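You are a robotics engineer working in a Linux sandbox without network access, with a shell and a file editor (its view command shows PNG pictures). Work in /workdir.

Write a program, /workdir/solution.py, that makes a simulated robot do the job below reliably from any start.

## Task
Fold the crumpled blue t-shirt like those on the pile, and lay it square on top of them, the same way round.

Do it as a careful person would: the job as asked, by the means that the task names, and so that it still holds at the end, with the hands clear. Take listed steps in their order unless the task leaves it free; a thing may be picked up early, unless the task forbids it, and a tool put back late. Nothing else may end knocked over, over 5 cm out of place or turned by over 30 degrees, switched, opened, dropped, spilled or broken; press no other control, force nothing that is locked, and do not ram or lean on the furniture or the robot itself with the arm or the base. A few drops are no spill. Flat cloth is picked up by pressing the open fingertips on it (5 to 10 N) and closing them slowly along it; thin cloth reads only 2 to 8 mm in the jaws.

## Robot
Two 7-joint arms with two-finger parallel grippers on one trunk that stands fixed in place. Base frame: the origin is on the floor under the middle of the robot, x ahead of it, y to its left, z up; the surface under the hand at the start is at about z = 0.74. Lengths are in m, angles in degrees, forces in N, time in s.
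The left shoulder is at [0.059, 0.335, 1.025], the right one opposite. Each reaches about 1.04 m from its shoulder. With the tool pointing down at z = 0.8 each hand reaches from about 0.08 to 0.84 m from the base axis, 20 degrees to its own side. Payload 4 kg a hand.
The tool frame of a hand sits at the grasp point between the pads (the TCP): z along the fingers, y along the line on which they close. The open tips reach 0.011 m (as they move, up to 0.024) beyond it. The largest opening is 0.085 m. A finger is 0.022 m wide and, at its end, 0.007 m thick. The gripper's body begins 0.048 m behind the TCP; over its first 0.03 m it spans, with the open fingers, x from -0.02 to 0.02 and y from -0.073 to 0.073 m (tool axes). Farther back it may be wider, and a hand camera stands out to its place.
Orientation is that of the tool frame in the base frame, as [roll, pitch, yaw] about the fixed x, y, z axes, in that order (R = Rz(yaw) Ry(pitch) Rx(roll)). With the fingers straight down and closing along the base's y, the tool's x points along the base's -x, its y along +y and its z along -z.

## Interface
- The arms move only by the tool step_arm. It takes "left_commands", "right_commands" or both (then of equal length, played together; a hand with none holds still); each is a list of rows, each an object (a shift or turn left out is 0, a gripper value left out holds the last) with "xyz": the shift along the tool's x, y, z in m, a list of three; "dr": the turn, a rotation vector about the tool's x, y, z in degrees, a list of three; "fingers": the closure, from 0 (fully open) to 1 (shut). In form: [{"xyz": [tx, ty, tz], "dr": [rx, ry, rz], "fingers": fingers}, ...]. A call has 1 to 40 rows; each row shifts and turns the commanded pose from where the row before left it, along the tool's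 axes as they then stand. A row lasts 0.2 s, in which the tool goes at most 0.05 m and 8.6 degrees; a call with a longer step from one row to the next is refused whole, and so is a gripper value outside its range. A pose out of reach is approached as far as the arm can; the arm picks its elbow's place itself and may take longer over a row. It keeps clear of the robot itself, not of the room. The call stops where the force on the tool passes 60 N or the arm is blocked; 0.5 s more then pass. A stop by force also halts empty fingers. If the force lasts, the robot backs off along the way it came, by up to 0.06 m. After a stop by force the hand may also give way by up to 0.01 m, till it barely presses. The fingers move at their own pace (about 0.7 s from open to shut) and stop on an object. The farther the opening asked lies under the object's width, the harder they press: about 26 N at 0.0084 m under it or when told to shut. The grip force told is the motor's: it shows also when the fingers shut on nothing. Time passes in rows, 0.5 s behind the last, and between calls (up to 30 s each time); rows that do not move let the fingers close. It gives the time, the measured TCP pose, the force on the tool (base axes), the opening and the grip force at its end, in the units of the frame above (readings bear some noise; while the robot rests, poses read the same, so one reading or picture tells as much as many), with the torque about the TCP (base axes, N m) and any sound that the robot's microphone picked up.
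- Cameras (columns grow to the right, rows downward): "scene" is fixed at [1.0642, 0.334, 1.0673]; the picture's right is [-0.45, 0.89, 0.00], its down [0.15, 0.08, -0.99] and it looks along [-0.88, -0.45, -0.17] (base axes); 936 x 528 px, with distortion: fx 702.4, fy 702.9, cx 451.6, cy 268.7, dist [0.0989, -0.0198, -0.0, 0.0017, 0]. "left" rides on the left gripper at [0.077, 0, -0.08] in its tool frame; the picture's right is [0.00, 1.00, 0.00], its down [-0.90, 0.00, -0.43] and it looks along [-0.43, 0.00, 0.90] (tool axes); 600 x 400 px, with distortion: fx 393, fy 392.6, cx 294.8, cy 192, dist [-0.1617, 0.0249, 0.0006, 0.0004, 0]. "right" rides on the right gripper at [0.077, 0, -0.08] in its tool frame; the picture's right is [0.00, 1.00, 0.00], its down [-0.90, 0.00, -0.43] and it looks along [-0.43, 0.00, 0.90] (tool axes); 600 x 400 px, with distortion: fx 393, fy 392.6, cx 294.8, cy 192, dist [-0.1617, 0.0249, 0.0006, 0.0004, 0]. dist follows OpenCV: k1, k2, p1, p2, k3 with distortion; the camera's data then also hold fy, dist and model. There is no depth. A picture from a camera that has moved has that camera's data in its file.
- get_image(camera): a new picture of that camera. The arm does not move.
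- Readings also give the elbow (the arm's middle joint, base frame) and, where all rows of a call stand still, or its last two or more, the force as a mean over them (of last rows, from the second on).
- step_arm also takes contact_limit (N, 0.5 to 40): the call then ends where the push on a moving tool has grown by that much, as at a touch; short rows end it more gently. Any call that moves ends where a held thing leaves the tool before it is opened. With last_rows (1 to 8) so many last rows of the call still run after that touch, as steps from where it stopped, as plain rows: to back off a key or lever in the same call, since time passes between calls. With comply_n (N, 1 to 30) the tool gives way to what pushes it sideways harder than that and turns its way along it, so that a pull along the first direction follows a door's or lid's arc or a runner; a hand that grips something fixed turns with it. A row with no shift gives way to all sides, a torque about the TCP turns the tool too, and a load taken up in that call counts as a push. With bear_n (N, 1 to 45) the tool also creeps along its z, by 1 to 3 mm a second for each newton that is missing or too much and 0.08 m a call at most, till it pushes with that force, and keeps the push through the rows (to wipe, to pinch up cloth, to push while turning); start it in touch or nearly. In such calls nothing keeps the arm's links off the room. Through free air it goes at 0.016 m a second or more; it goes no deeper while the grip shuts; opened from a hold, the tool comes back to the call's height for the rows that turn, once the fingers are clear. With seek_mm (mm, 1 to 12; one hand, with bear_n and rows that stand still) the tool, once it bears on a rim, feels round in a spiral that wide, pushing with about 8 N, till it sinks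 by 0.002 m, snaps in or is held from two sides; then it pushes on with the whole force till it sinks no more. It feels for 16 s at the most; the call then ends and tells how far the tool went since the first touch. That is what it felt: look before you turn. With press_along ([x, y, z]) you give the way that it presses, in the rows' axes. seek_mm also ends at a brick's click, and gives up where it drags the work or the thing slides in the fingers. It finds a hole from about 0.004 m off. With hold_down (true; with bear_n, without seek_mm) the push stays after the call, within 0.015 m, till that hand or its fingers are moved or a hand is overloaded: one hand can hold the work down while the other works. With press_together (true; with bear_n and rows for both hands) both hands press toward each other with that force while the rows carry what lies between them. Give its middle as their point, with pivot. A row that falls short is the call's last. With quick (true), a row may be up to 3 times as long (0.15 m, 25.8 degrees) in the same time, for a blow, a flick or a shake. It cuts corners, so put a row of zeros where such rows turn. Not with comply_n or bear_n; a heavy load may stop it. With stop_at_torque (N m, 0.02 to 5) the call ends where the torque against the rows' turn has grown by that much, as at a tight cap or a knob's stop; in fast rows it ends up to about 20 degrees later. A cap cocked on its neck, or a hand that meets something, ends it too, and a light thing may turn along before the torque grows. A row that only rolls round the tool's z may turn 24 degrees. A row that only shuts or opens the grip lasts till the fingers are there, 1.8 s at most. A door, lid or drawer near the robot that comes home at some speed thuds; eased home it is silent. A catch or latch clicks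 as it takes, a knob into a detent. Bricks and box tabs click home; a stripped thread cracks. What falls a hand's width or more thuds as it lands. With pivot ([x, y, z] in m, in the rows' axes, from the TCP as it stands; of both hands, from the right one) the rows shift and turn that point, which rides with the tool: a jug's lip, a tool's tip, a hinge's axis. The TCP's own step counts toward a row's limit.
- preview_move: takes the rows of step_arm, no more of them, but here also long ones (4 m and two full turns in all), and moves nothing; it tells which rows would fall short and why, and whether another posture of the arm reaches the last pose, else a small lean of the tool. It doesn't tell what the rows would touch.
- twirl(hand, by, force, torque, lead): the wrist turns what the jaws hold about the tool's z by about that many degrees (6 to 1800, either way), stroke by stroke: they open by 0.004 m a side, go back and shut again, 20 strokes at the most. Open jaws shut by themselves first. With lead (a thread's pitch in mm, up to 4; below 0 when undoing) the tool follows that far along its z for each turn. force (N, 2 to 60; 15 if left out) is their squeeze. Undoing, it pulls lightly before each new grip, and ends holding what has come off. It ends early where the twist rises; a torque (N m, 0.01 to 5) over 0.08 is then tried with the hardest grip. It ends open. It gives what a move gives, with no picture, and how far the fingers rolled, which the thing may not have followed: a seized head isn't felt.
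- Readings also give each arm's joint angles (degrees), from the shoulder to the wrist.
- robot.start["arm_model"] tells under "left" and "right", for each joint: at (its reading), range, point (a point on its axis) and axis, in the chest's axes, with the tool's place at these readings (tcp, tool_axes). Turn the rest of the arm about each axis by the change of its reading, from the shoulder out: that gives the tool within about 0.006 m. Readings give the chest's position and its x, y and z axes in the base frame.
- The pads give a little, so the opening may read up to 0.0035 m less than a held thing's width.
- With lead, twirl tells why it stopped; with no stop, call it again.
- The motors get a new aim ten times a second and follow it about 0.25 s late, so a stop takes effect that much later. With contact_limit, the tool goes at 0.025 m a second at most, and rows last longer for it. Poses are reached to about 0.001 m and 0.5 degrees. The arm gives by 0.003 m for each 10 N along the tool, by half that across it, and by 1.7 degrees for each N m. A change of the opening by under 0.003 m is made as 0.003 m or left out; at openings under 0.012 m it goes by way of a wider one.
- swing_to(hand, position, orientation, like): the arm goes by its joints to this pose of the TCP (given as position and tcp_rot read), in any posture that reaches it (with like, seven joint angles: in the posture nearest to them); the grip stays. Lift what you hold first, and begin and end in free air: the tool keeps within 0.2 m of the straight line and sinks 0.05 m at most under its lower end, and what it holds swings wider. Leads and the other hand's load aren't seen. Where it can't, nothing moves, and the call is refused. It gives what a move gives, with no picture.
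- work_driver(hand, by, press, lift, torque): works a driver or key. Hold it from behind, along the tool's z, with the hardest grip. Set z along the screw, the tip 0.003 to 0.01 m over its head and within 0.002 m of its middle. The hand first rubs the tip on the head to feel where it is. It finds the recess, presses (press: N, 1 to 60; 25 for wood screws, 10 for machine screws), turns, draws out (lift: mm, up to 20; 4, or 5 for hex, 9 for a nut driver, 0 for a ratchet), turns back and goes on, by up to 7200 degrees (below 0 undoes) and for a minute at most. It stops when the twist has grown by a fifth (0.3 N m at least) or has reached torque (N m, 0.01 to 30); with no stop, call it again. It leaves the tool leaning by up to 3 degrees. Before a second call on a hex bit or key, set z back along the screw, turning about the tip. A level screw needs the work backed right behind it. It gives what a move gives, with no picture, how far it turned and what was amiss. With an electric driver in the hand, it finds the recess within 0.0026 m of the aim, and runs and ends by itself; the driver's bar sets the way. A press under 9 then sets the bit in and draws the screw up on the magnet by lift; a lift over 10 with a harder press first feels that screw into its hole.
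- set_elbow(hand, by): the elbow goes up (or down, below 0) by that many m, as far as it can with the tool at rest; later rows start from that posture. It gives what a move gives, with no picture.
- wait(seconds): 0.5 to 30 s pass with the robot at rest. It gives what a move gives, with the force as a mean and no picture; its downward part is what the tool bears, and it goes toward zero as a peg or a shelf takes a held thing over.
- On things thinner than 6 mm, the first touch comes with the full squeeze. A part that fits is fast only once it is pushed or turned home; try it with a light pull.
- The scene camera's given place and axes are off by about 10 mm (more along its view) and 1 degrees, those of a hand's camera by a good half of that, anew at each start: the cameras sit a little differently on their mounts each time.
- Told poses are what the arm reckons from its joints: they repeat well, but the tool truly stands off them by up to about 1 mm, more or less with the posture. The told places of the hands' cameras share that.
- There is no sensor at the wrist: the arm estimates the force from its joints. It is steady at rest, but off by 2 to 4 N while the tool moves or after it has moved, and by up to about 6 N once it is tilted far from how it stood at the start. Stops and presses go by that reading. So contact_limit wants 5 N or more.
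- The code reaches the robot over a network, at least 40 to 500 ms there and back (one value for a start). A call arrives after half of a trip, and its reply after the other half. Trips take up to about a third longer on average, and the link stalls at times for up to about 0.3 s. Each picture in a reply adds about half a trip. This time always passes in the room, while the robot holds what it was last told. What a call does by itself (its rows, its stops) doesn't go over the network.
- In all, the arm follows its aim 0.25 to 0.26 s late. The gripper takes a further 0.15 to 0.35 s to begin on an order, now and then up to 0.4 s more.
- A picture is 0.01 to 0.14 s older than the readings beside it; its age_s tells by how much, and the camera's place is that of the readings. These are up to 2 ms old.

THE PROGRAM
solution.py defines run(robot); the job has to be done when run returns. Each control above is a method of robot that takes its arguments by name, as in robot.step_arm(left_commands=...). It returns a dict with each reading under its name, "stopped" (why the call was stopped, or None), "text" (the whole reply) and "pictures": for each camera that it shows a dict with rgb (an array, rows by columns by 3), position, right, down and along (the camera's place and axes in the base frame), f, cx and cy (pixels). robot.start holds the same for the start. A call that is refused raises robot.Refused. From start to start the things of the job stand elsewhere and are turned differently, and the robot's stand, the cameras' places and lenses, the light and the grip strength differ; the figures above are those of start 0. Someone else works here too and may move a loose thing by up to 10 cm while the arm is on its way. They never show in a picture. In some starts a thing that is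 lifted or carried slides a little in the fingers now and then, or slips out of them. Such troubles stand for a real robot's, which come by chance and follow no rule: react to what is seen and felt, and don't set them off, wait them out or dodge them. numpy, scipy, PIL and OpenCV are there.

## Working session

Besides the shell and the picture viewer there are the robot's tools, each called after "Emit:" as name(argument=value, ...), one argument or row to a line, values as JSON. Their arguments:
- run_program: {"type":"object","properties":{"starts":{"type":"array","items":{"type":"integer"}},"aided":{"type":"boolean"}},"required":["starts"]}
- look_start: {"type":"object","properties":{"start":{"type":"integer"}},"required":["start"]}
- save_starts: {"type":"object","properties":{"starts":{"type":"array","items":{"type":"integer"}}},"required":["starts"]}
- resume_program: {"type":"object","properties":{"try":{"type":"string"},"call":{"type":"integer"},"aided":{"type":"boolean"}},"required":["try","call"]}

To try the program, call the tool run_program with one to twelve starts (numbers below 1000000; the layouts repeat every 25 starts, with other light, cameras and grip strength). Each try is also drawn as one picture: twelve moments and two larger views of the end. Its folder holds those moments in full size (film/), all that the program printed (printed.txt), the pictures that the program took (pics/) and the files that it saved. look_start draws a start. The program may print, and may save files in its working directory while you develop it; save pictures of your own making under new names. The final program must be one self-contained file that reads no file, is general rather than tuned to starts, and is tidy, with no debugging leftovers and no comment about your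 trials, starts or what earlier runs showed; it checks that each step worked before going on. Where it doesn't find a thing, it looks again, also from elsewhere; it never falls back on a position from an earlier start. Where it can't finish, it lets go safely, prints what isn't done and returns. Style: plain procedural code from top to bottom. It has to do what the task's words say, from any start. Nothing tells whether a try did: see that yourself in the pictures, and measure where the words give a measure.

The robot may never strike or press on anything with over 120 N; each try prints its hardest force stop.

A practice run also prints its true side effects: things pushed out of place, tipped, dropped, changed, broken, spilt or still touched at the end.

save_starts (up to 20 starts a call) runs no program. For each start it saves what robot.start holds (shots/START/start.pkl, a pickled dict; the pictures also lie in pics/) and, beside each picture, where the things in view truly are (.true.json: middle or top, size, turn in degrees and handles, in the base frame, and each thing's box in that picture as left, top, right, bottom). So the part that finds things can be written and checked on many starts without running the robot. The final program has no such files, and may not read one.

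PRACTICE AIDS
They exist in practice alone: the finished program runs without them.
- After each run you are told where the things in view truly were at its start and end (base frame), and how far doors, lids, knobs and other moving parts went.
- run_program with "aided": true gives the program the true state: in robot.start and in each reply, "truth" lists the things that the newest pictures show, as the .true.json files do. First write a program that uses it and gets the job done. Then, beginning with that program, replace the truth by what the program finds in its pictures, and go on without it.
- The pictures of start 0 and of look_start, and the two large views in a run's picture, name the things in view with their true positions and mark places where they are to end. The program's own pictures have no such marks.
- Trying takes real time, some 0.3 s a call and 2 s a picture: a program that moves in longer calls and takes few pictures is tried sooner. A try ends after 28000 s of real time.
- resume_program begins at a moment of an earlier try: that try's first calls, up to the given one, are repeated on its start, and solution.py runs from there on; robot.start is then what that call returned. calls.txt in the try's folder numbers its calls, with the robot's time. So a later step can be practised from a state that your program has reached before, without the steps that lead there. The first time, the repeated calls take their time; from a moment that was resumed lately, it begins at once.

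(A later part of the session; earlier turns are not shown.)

View /workdir/dev/ov0.png

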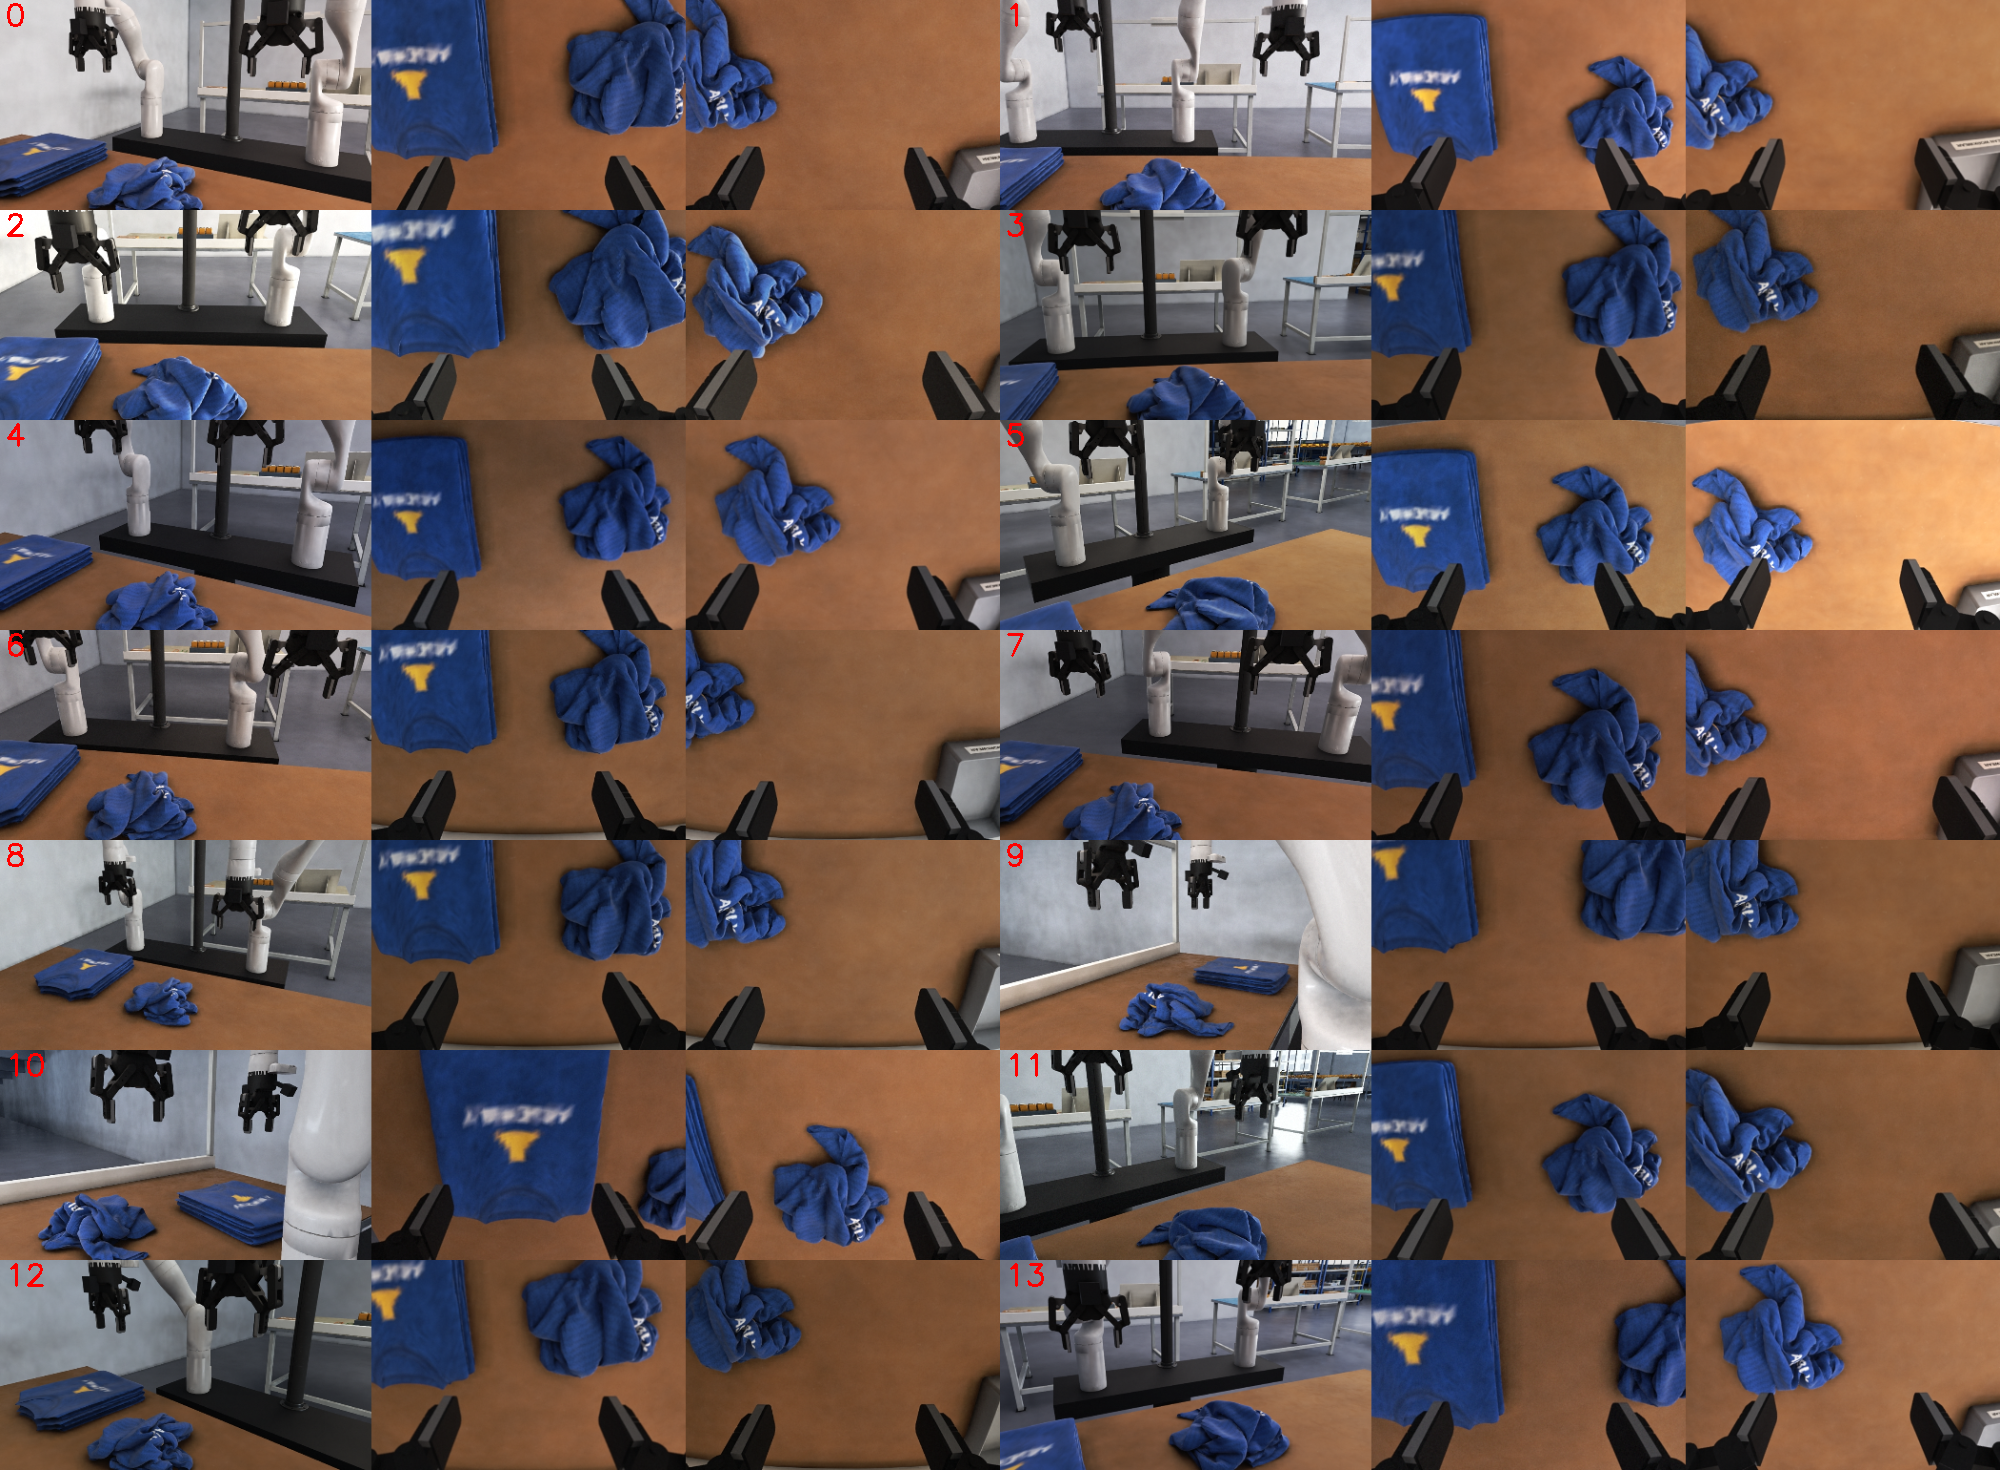

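View /workdir/dev/ov1.png

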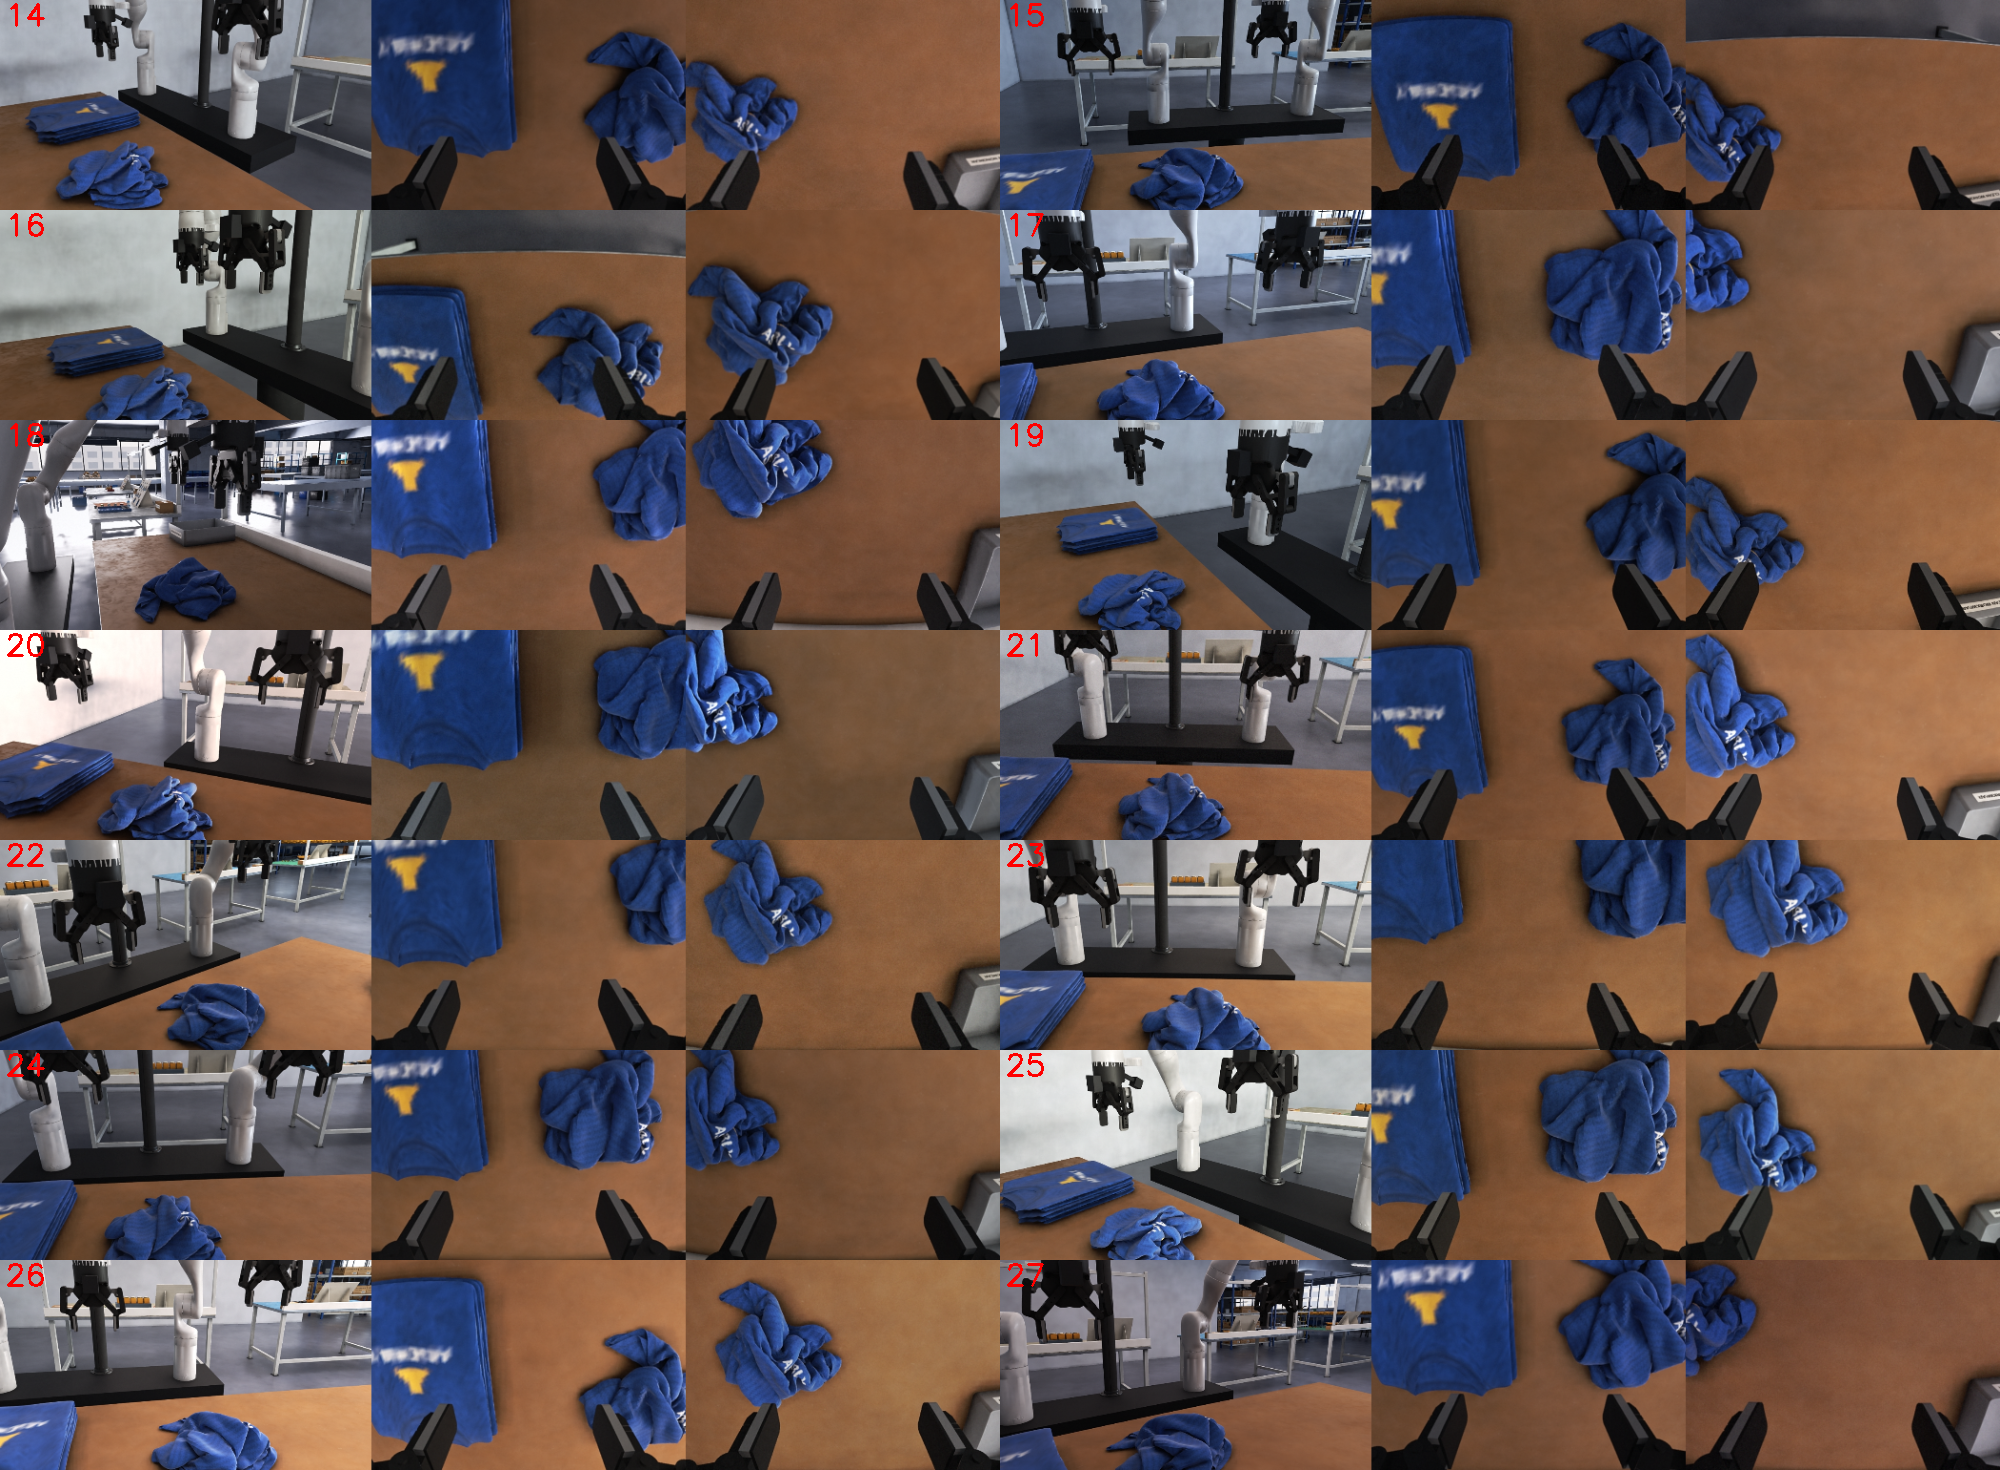

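Emit:
run_program(
  starts=[0],
  aided=true,
)

```text
start 0: the program ran to its end; ended at 24 s after 17 calls; force stops 0; side effects: wt tee is still touched; picture: runs/004_start0/film.png
truly, at the start (base frame, m): works t-shirt middle [0.534, -0.022, 0.771], its own corners (two of the hem, then the upper outer ends) [[0.459, -0.029, 0.742], [0.496, -0.126, 0.741], [0.623, -0.007, 0.741], [0.364, -0.054, 0.741]], the middle of its top edge [0.544, 0.011, 0.742], 16% lying open; folded works t-shirt middle [0.539, -0.44, 0.789], turned -90.0 degrees; folded works t-shirt middle [0.55, -0.432, 0.769], turned -89.0 degrees; folded works t-shirt middle [0.546, -0.442, 0.749], turned -91.0 degrees
truly, at the end (base frame, m): works t-shirt middle [0.549, 0.009, 1.076], its own corners (two of the hem, then the upper outer ends) [[0.514, 0.013, 1.021], [0.552, -0.111, 0.916], [0.623, 0.021, 0.886], [0.474, 0.053, 0.958]], the middle of its top edge [0.568, 0.036, 0.976], 11% lying open
.7, 10.1, -179.9], [0.7, 0.9, -2.5], 0.009, [34.6, 37.6, -14.6, 24.1, 17.5, 111.2, 141.7]), 'right': ([0.4503, -0.4619, 1.3772], [0.45, -0.55, 1.2], [174.6, 28.1, 159.2], [0.6, 1.4, -2.3], 0.085, [-64.8, 7.6, -54.5, 44.4, 5.1, 102.4, 175.0])} []
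shot scene real=3.0 None [{'name': 'works t-shirt', 'centre': [0.549, 0.009, 1.077], 'corners': [[0.662, -0.054, 0.992], [0.584, 0.12, 0.924], [0.43, 0.042, 1.018], [0.543, -0.12, 0.922]], 'top_z': 1.246, 'own_corners': [[0.513, 0.013, 1.021], [0.551, -0.11, 0.917], [0.622, 0.022, 0.886], [0.473, 0.053, 0.959]], 'lies_open': 0.11, 'neck': [0.569, 0.037, 0.976]}]
shot right real=2.7 None [{'name': 'works t-shirt', 'centre': [0.549, 0.009, 1.077], 'corners': [[0.663, -0.053, 0.992], [0.584, 0.12, 0.924], [0.43, 0.041, 1.018], [0.542, -0.121, 0.923]], 'top_z': 1.246, 'own_corners': [[0.513, 0.013, 1.021], [0.55, -0.111, 0.917], [0.62, 0.02, 0.885], [0.473, 0.053, 0.959]], 'lies_open': 0.11, 'neck': [0.567, 0.036, 0.976]}]
shot left real=2.7 None [{'name': 'works t-shirt', 'centre': [0.55, 0.009, 1.077], 'corners': [[0.665, -0.054, 0.993], [0.586, 0.119, 0.924], [0.431, 0.042, 1.018], [0.544, -0.12, 0.922]], 'top_z': 1.246, 'own_corners': [[0.514, 0.013, 1.021], [0.552, -0.111, 0.917], [0.625, 0.021, 0.886], [0.474, 0.053, 0.958]], 'lies_open': 0.11, 'neck': [0.568, 0.036, 0.976]}]
t: 23.7
left_position: [0.5304, 0.0051, 1.2063]
left_tcp_rot: [179.7, 10.0, -179.9]
left_force: [0.6, 0.6, -2.4]
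left_mean force: [0.67, 0.61, -2.52]
left_torque: [-0.11, 0.0, 0.04]
left_gripper_width: 0.009
left_gripper_force: 25.3
left_joint angles: [34.5, 37.7, -14.6, 24.1, 17.5, 111.2, 141.7]
left_elbow: [0.274, 0.1899, 1.3589]
right_position: [0.4502, -0.4618, 1.3774]
right_tcp_rot: [174.6, 28.1, 159.2]
right_force: [0.5, 1.5, -2.1]
right_mean force: [0.47, 1.39, -2.22]
right_torque: [-0.12, -0.02, 0.11]
right_gripper_width: 0.085
right_gripper_force: 0.1
right_joint angles: [-64.6, 7.6, -54.4, 44.3, 5.1, 102.5, 175.0]
right_elbow: [0.0739, -0.379, 1.4429]
chest position: [-0.0, -0.0001, 1.0248]
chest axes: [[1.0, 0.0, 0.0], [0.0, 1.0, 0.0], [0.0, 0.0, 1.0]] 23.10883069038391
shot right real=1.5 None [{'name': 'works t-shirt', 'centre': [0.549, 0.009, 1.076], 'corners': [[0.664, -0.053, 0.993], [0.585, 0.12, 0.924], [0.431, 0.042, 1.018], [0.543, -0.12, 0.922]], 'top_z': 1.246, 'own_corners': [[0.514, 0.013, 1.021], [0.552, -0.111, 0.916], [0.623, 0.021, 0.886], [0.474, 0.053, 0.958]], 'lies_open': 0.11, 'neck': [0.568, 0.036, 0.976]}]
```

```bash
cd /workdir; ls -R runs/004_start0 | head -70; cat runs/004_start0/calls.txt | cut -c1-200; cut -c1-600 runs/004_start0/printed.txt | grep -v '^left_\|^right_\|^chest'
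```

```text
runs/004_start0:
calls.txt
film
film.png
pics
printed.txt
solution.py

runs/004_start0/film:
00_0s.png
01_5s.png
02_5s.png
03_11s.png
04_11s.png
05_17s.png
06_17s.png
07_18s.png
08_18s.png
09_20s.png
10_20s.png
11_24s.png

runs/004_start0/pics:
000_left.json
000_left.png
000_right.json
000_right.png
000_scene.json
000_scene.png
002_left.json
002_left.png
003_right.json
003_right.png
006_left.json
006_left.png
007_right.json
007_right.png
014_scene.json
014_scene.png
016_scene.json
016_scene.png
017_right.json
017_right.png
018_left.json
018_left.png
020_right.json
020_right.png
1 2.8 s step_arm
2 3.0 s get_image
3 3.2 s get_image
4 5.2 s step_arm
5 5.3 s get_image
6 5.5 s get_image
7 9.5 s step_arm
8 11.2 s step_arm
9 14.9 s step_arm
10 17.4 s step_arm
11 17.6 s get_image
12 19.4 s step_arm
13 19.6 s get_image
14 19.8 s get_image
15 20.0 s get_image
16 23.7 s wait
17 23.9 s get_image
/workdir/runs/004_start0 2 3.13.15 (main, Aug  5 2026, 12:25:43) [GCC 15.3.0]
[{'name': 'works t-shirt', 'centre': [0.534, -0.022, 0.771], 'corners': [[0.629, -0.133, 0.766], [0.608, 0.108, 0.742], [0.377, 0.01, 0.745], [0.368, -0.079, 0.745]], 'top_z': 0.843, 'own_corners': [[0.459, -0.029, 0.742], [0.496, -0.126, 0.741], [0.623, -0.007, 0.741], [0.364, -0.054, 0.741]], 'lies_open': 0.16, 'neck': [0.544, 0.011, 0.742]}, {'name': 'folded works t-shirt', 'centre': [0.539, -0.44, 0.789], 'size': [0.286, 0.372, 0.02], 'yaw': -90.0, 'tilt': 0, 'foot_top_z': [0.779, 0.799]}, {'name': 'folded works t-shirt', 'centre': [0.55, -0.432, 0.769], 'size': [0.286, 0.372, 0.02], 'yaw'
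move 8 t=2.8 real=2.1 None {'left': ([0.4336, 0.3062, 1.2255], [0.4, 0.35, 1.35], [180.0, -8.3, -179.9], [0.1, 0.2, -1.8], 0.085, [-0.4, 17.1, -5.7, 53.5, 1.0, 117.7, 175.1]), 'right': ([0.4398, -0.2983, 1.2205], [0.4, -0.35, 1.35], [-179.8, -8.4, -180.0], [-0.4, 0.2, -0.3], 0.085, [-9.7, 19.5, -24.4, 52.8, 6.9, 117.5, 168.7])} []
t: 2.8
left hand out of reach, approached as far as the arm can: row 5 (row 5: joint 6, 7 at its end (1 is at the shoulder); short by 0.012 m and 1.0 degrees)
right hand out of reach, approached as far as the arm can: row 5 (row 5: joint 6 at its end (1 is at the shoulder); short by 0.018 m and 1.0 degrees)
left joints allow a turn about the tool's z of: [0.0, -350.0]
right joints allow a turn about the tool's z of: [350.0, 0.0]
shot left real=0.9 None [{'name': 'works t-shirt', 'centre': [0.534, -0.022, 0.771], 'corners': [[0.629, -0.133, 0.766], [0.608, 0.108, 0.742], [0.377, 0.01, 0.745], [0.368, -0.079, 0.745]], 'top_z': 0.843, 'own_corners': [[0.459, -0.029, 0.742], [0.496, -0.126, 0.741], [0.623, -0.007, 0.741], [0.364, -0.054, 0.741]], 'lies_open': 0.16, 'neck': [0.544, 0.011, 0.742]}]
shot right real=0.9 None [{'name': 'works t-shirt', 'centre': [0.534, -0.022, 0.771], 'corners': [[0.629, -0.133, 0.766], [0.608, 0.108, 0.742], [0.377, 0.01, 0.745], [0.368, -0.079, 0.745]], 'top_z': 0.843, 'own_corners': [[0.459, -0.029, 0.742], [0.496, -0.126, 0.741], [0.623, -0.007, 0.741], [0.364, -0.054, 0.741]], 'lies_open': 0.16, 'neck': [0.544, 0.011, 0.742]}]
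move 6 t=5.2 real=1.1 None {'left': ([0.4501, 0.4513, 1.3995], [0.45, 0.45, 1.4], [-179.5, 24.7, -150.0], [1.0, 0.5, -1.2], 0.085, [-10.7, 11.5, 2.9, 27.7, 6.5, 116.7, 167.8]), 'right': ([0.4502, -0.4524, 1.3988], [0.45, -0.45, 1.4], [179.8, 24.6, 149.8], [-1.1, 0.6, -2.3], 0.085, [-16.7, 12.0, -9.1, 27.2, 12.0, 117.2, 165.8])} []
shot left real=1.4 None [{'name': 'works t-shirt', 'centre': [0.534, -0.022, 0.771], 'corners': [[0.629, -0.133, 0.766], [0.608, 0.108, 0.742], [0.377, 0.01, 0.745], [0.368, -0.079, 0.745]], 'top_z': 0.843, 'own_corners': [[0.459, -0.029, 0.742], [0.496, -0.126, 0.741], [0.623, -0.007, 0.741], [0.364, -0.054, 0.741]], 'lies_open': 0.16, 'neck': [0.544, 0.011, 0.742]}]
shot right real=0.8 None [{'name': 'works t-shirt', 'centre': [0.534, -0.022, 0.771], 'corners': [[0.629, -0.133, 0.766], [0.608, 0.108, 0.742], [0.377, 0.01, 0.745], [0.368, -0.079, 0.745]], 'top_z': 0.843, 'own_corners': [[0.459, -0.029, 0.742], [0.496, -0.126, 0.741], [0.623, -0.007, 0.741], [0.364, -0.054, 0.741]], 'lies_open': 0.16, 'neck': [0.544, 0.011, 0.742]}]
move 16 t=9.5 real=2.7 None {'left': ([0.5321, -0.0179, 0.9165], [0.53, -0.02, 0.92], [179.3, 0.1, -179.8], [1.7, 0.1, 0.6], 0.085, [28.9, 45.1, -16.1, 64.7, 12.6, 72.2, 135.3])} []
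move 5 t=11.2 real=6.6 None {'left': ([0.5297, -0.0189, 0.7898], [0.53, -0.02, 0.79], [-179.8, -0.1, 179.8], [0.6, 0.7, 2.9], 0.085, [29.4, 52.9, -13.6, 73.9, 13.0, 54.6, 134.8])} []
move 5 t=14.9 real=38.9 None {'left': ([0.5297, -0.0192, 0.7904], [0.5297, -0.0189, 0.7898], [-179.6, 0.1, 179.8], [-0.4, 0.5, 3.1], 0.009, [29.3, 52.7, -13.7, 74.2, 13.1, 54.3, 134.7])} []
t: 14.9
left joints allow a turn about the tool's z of: [70.0, -360.0]
move 9 t=17.4 real=21.1 None {'left': ([0.5303, -0.0005, 1.1504], [0.53, 0.0, 1.15], [-180.0, -0.1, 179.9], [0.7, 0.3, -1.7], 0.009, [31.5, 44.0, -16.9, 22.2, 12.8, 114.5, 141.6])} []
shot scene real=3.0 None [{'name': 'works t-shirt', 'centre': [0.54, 0.003, 1.019], 'corners': [[0.659, -0.054, 0.928], [0.569, 0.113, 0.877], [0.42, 0.036, 0.965], [0.541, -0.119, 0.86]], 'top_z': 1.191, 'own_corners': [[0.495, 0.008, 0.967], [0.548, -0.109, 0.855], [0.604, 0.011, 0.823], [0.459, 0.049, 0.91]], 'lies_open': 0.1, 'neck': [0.55, 0.027, 0.917]}]
move 16 t=19.4 real=17.2 None {'left': ([0.5303, 0.005, 1.2066], [0.53, 0.05, 1.6], [179.7, 10.1, -179.9], [0.7, 0.9, -2.5], 0.009, [34.6, 37.6, -14.6, 24.1, 17.5, 111.2, 141.7]), 'right': ([0.4503, -0.4619, 1.3772], [0.45, -0.55, 1.2], [174.6, 28.1, 159.2], [0.6, 1.4, -2.3], 0.085, [-64.8, 7.6, -54.5, 44.4, 5.1, 102.4, 175.0])} []
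shot scene real=3.0 None [{'name': 'works t-shirt', 'centre': [0.549, 0.009, 1.077], 'corners': [[0.662, -0.054, 0.992], [0.584, 0.12, 0.924], [0.43, 0.042, 1.018], [0.543, -0.12, 0.922]], 'top_z': 1.246, 'own_corners': [[0.513, 0.013, 1.021], [0.551, -0.11, 0.917], [0.622, 0.022, 0.886], [0.473, 0.053, 0.959]], 'lies_open': 0.11, 'neck': [0.569, 0.037, 0.976]}]
shot right real=2.7 None [{'name': 'works t-shirt', 'centre': [0.549, 0.009, 1.077], 'corners': [[0.663, -0.053, 0.992], [0.584, 0.12, 0.924], [0.43, 0.041, 1.018], [0.542, -0.121, 0.923]], 'top_z': 1.246, 'own_corners': [[0.513, 0.013, 1.021], [0.55, -0.111, 0.917], [0.62, 0.02, 0.885], [0.473, 0.053, 0.959]], 'lies_open': 0.11, 'neck': [0.567, 0.036, 0.976]}]
shot left real=2.7 None [{'name': 'works t-shirt', 'centre': [0.55, 0.009, 1.077], 'corners': [[0.665, -0.054, 0.993], [0.586, 0.119, 0.924], [0.431, 0.042, 1.018], [0.544, -0.12, 0.922]], 'top_z': 1.246, 'own_corners': [[0.514, 0.013, 1.021], [0.552, -0.111, 0.917], [0.625, 0.021, 0.886], [0.474, 0.053, 0.958]], 'lies_open': 0.11, 'neck': [0.568, 0.036, 0.976]}]
t: 23.7
shot right real=1.5 None [{'name': 'works t-shirt', 'centre': [0.549, 0.009, 1.076], 'corners': [[0.664, -0.053, 0.993], [0.585, 0.12, 0.924], [0.431, 0.042, 1.018], [0.543, -0.12, 0.922]], 'top_z': 1.246, 'own_corners': [[0.514, 0.013, 1.021], [0.552, -0.111, 0.916], [0.623, 0.021, 0.886], [0.474, 0.053, 0.958]], 'lies_open': 0.11, 'neck': [0.568, 0.036, 0.976]}]
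```

View /workdir/runs/004_start0/film.png

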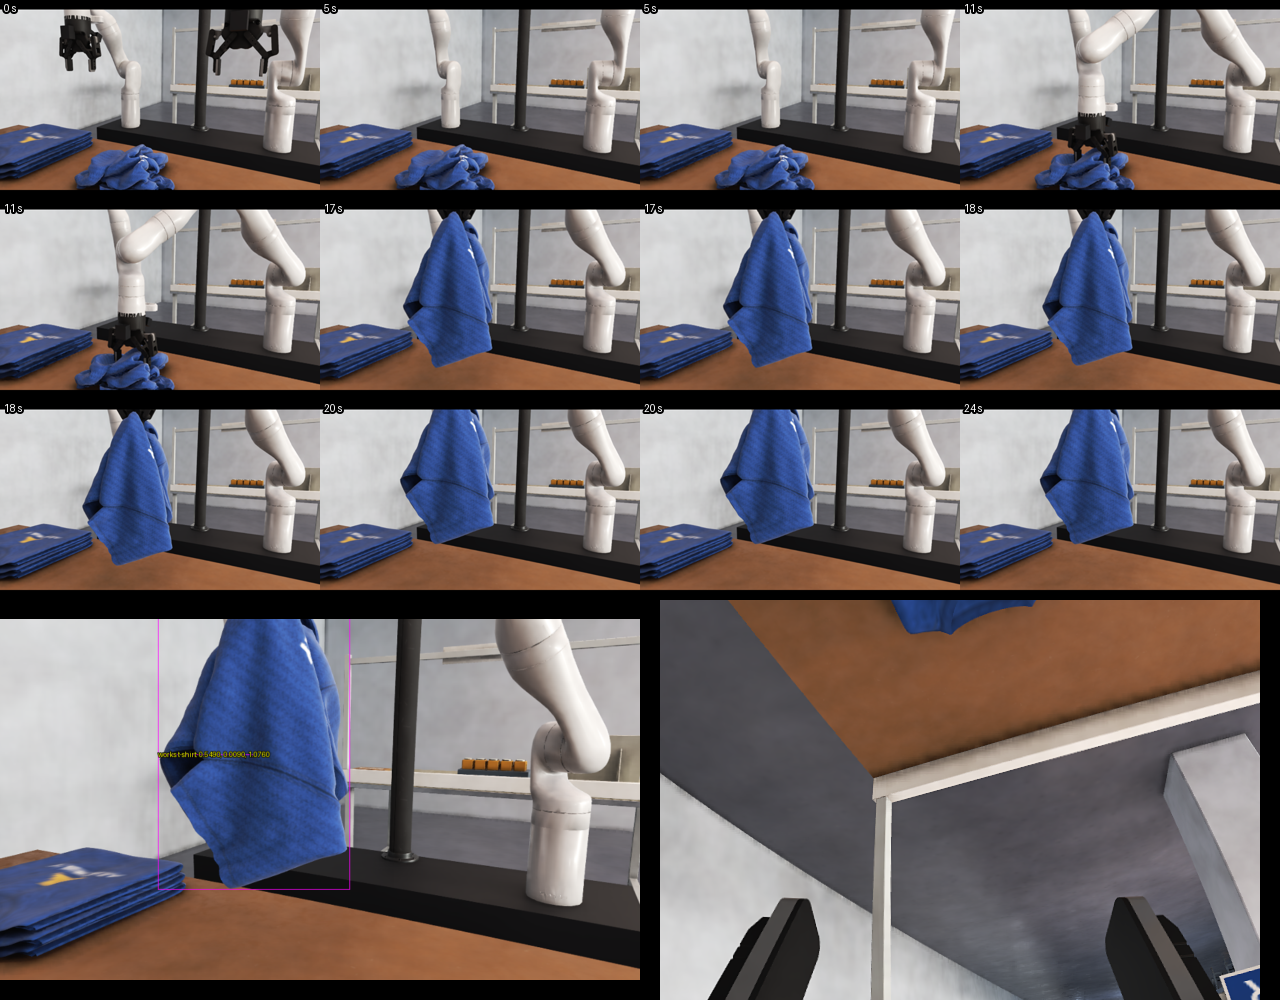

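```bash
cd /workdir; cat > dev/mont.py <<'E'
import sys, cv2, numpy as np, os
def mont(files, out, cols=3, w=600):
    ims=[]
    for f in files:
        im=cv2.imread(f); h=int(im.shape[0]*w/im.shape[1]); im=cv2.resize(im,(w,h),interpolation=cv2.INTER_AREA)
        cv2.putText(im,'/'.join(f.split('/')[-3:])[-34:],(4,14),0,0.45,(0,255,255),1)
        ims.append(im)
    H=max(i.shape[0] for i in ims)
    ims=[cv2.copyMakeBorder(i,0,H-i.shape[0],0,0,cv2.BORDER_CONSTANT) for i in ims]
    while len(ims)%cols: ims.append(np.zeros_like(ims[0]))
    cv2.imwrite(out,np.vstack([np.hstack(ims[i:i+cols]) for i in range(0,len(ims),cols)]))
if __name__=='__main__':
    mont(sys.argv[4:],sys.argv[1],int(sys.argv[2]),int(sys.argv[3]))
E
P=runs/004_start0/pics; python3 dev/mont.py dev/m.png 3 600 $P/002_left.png $P/003_right.png $P/006_left.png $P/007_right.png $P/018_left.png $P/014_scene.png
```

```text
(no output)
```

View /workdir/dev/m.png

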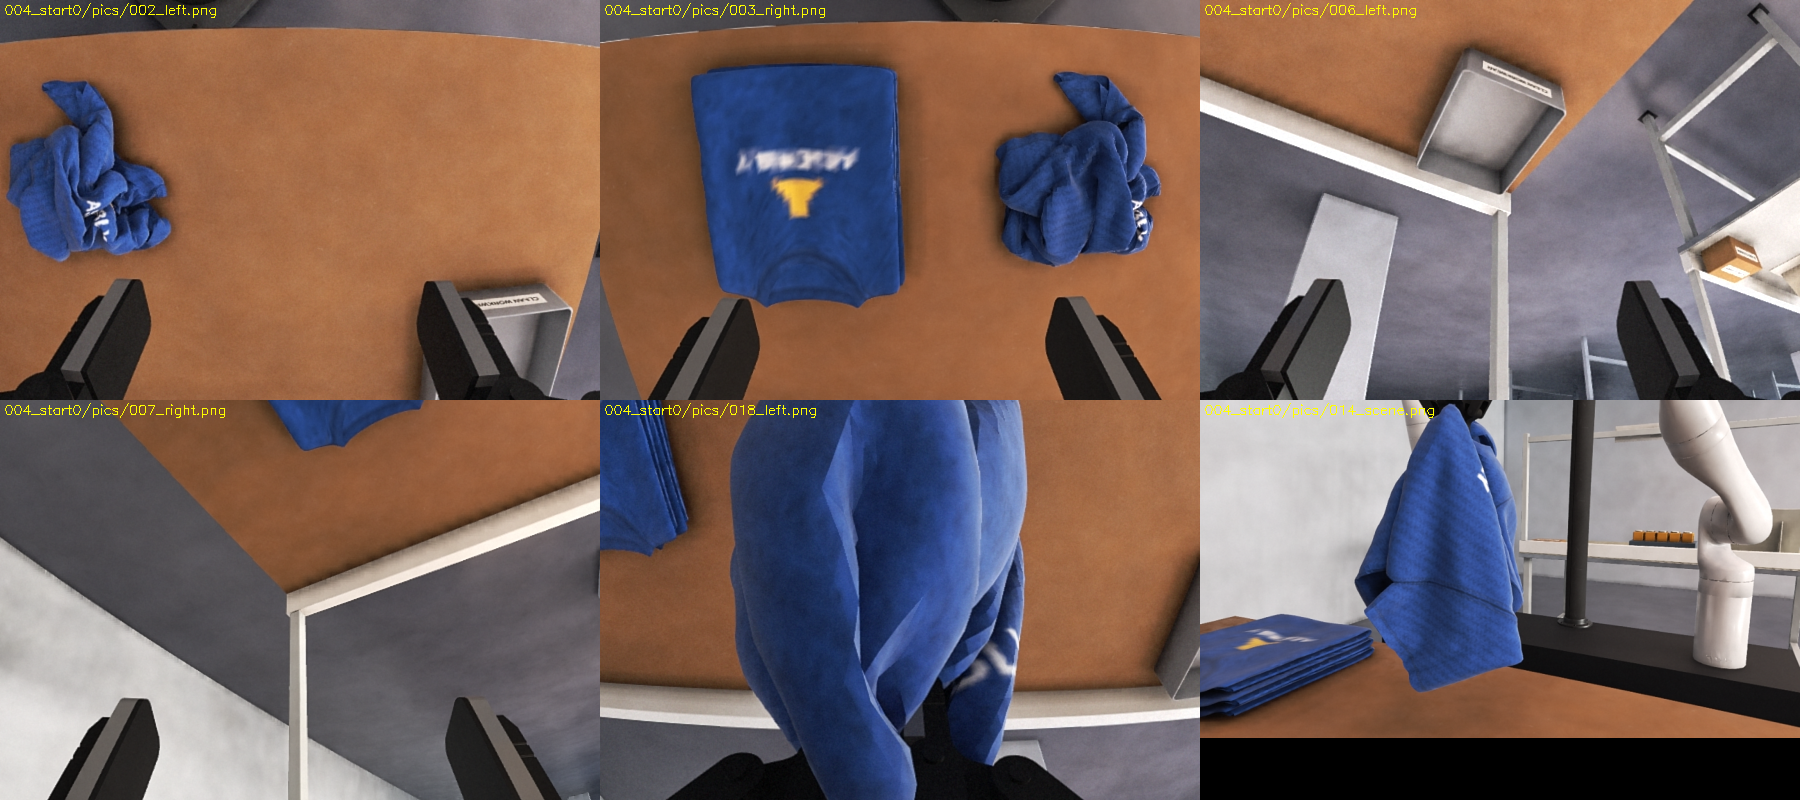

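```bash
cd /workdir; cat > dev/vis.py <<'E'
import json, cv2, numpy as np
def load(path):
    d=json.load(open(path.replace('.png','.json')))
    d={k:(np.array(v) if isinstance(v,list) else v) for k,v in d.items()}
    d['rgb']=cv2.imread(path)[:,:,::-1].copy()
    return d
def project(p,P):
    d=P-p['position']; z=d@p['along']; zz=np.maximum(z,1e-3)
    x=d@p['right']/zz; y=d@p['down']/zz
    k1,k2,p1,p2,k3=p['dist']; r2=x*x+y*y; g=1+k1*r2+k2*r2**2+k3*r2**3
    u=p['f']*(x*g+2*p1*x*y+p2*(r2+2*x*x))+p['cx']; v=p['fy']*(y*g+p1*(r2+2*y*y)+2*p2*x*y)+p['cy']
    h,w=p['rgb'].shape[:2]
    ok=(z>0.02)&(r2<1.6)&(u>=0)&(u<=w-1)&(v>=0)&(v<=h-1)
    return u,v,ok
def ortho(pics,z=0.74,x0=0.0,x1=1.2,y0=-1.0,y1=1.0,res=0.002,grid=True):
    X,Y=np.meshgrid(np.arange(x1,x0,-res),np.arange(y1,y0,-res),indexing='ij')
    P=np.dstack([X,Y,np.full_like(X,z)])
    out=np.zeros(X.shape+(3,),np.uint8); best=np.full(X.shape,9.)
    for p in pics:
        u,v,ok=project(p,P)
        im=cv2.remap(p['rgb'],u.astype('f'),v.astype('f'),cv2.INTER_LINEAR)
        d=P-p['position']; n=np.linalg.norm(d,axis=2); c=n*n/np.abs(d[...,2])
        c=c+2*(im.max(2)<35)+2*((v>270)&((abs(u-90)<95)|(abs(u-490)<95)))
        m=ok&(c<best); out[m]=im[m]; best[m]=c[m]
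    if grid:
        for x in np.arange(np.ceil(x0*10)/10,x1,0.1):
            r=int((x1-x)/res); cv2.line(out,(0,r),(12,r),(255,255,0),1); cv2.putText(out,'%.1f'%x,(14,r+4),0,0.4,(255,255,0),1)
            for y in np.arange(np.ceil(y0*10)/10,y1,0.1):
                cv2.circle(out,(int((y1-y)/res),r),1,(255,255,0),-1)
        for y in np.arange(np.ceil(y0*10)/10,y1,0.1):
            c=int((y1-y)/res); cv2.putText(out,'%.1f'%y,(c-12,12),0,0.4,(255,255,0),1)
    return out
E
cd dev; python3 -c "
from vis import *
P='../runs/004_start0/pics/'
o=ortho([load(P+f+'.png') for f in ['002_left','003_right','006_left','007_right','018_left'][:4]],res=0.0015)
cv2.imwrite('m.png',o[:,:,::-1])"
```

```text
(no output)
```

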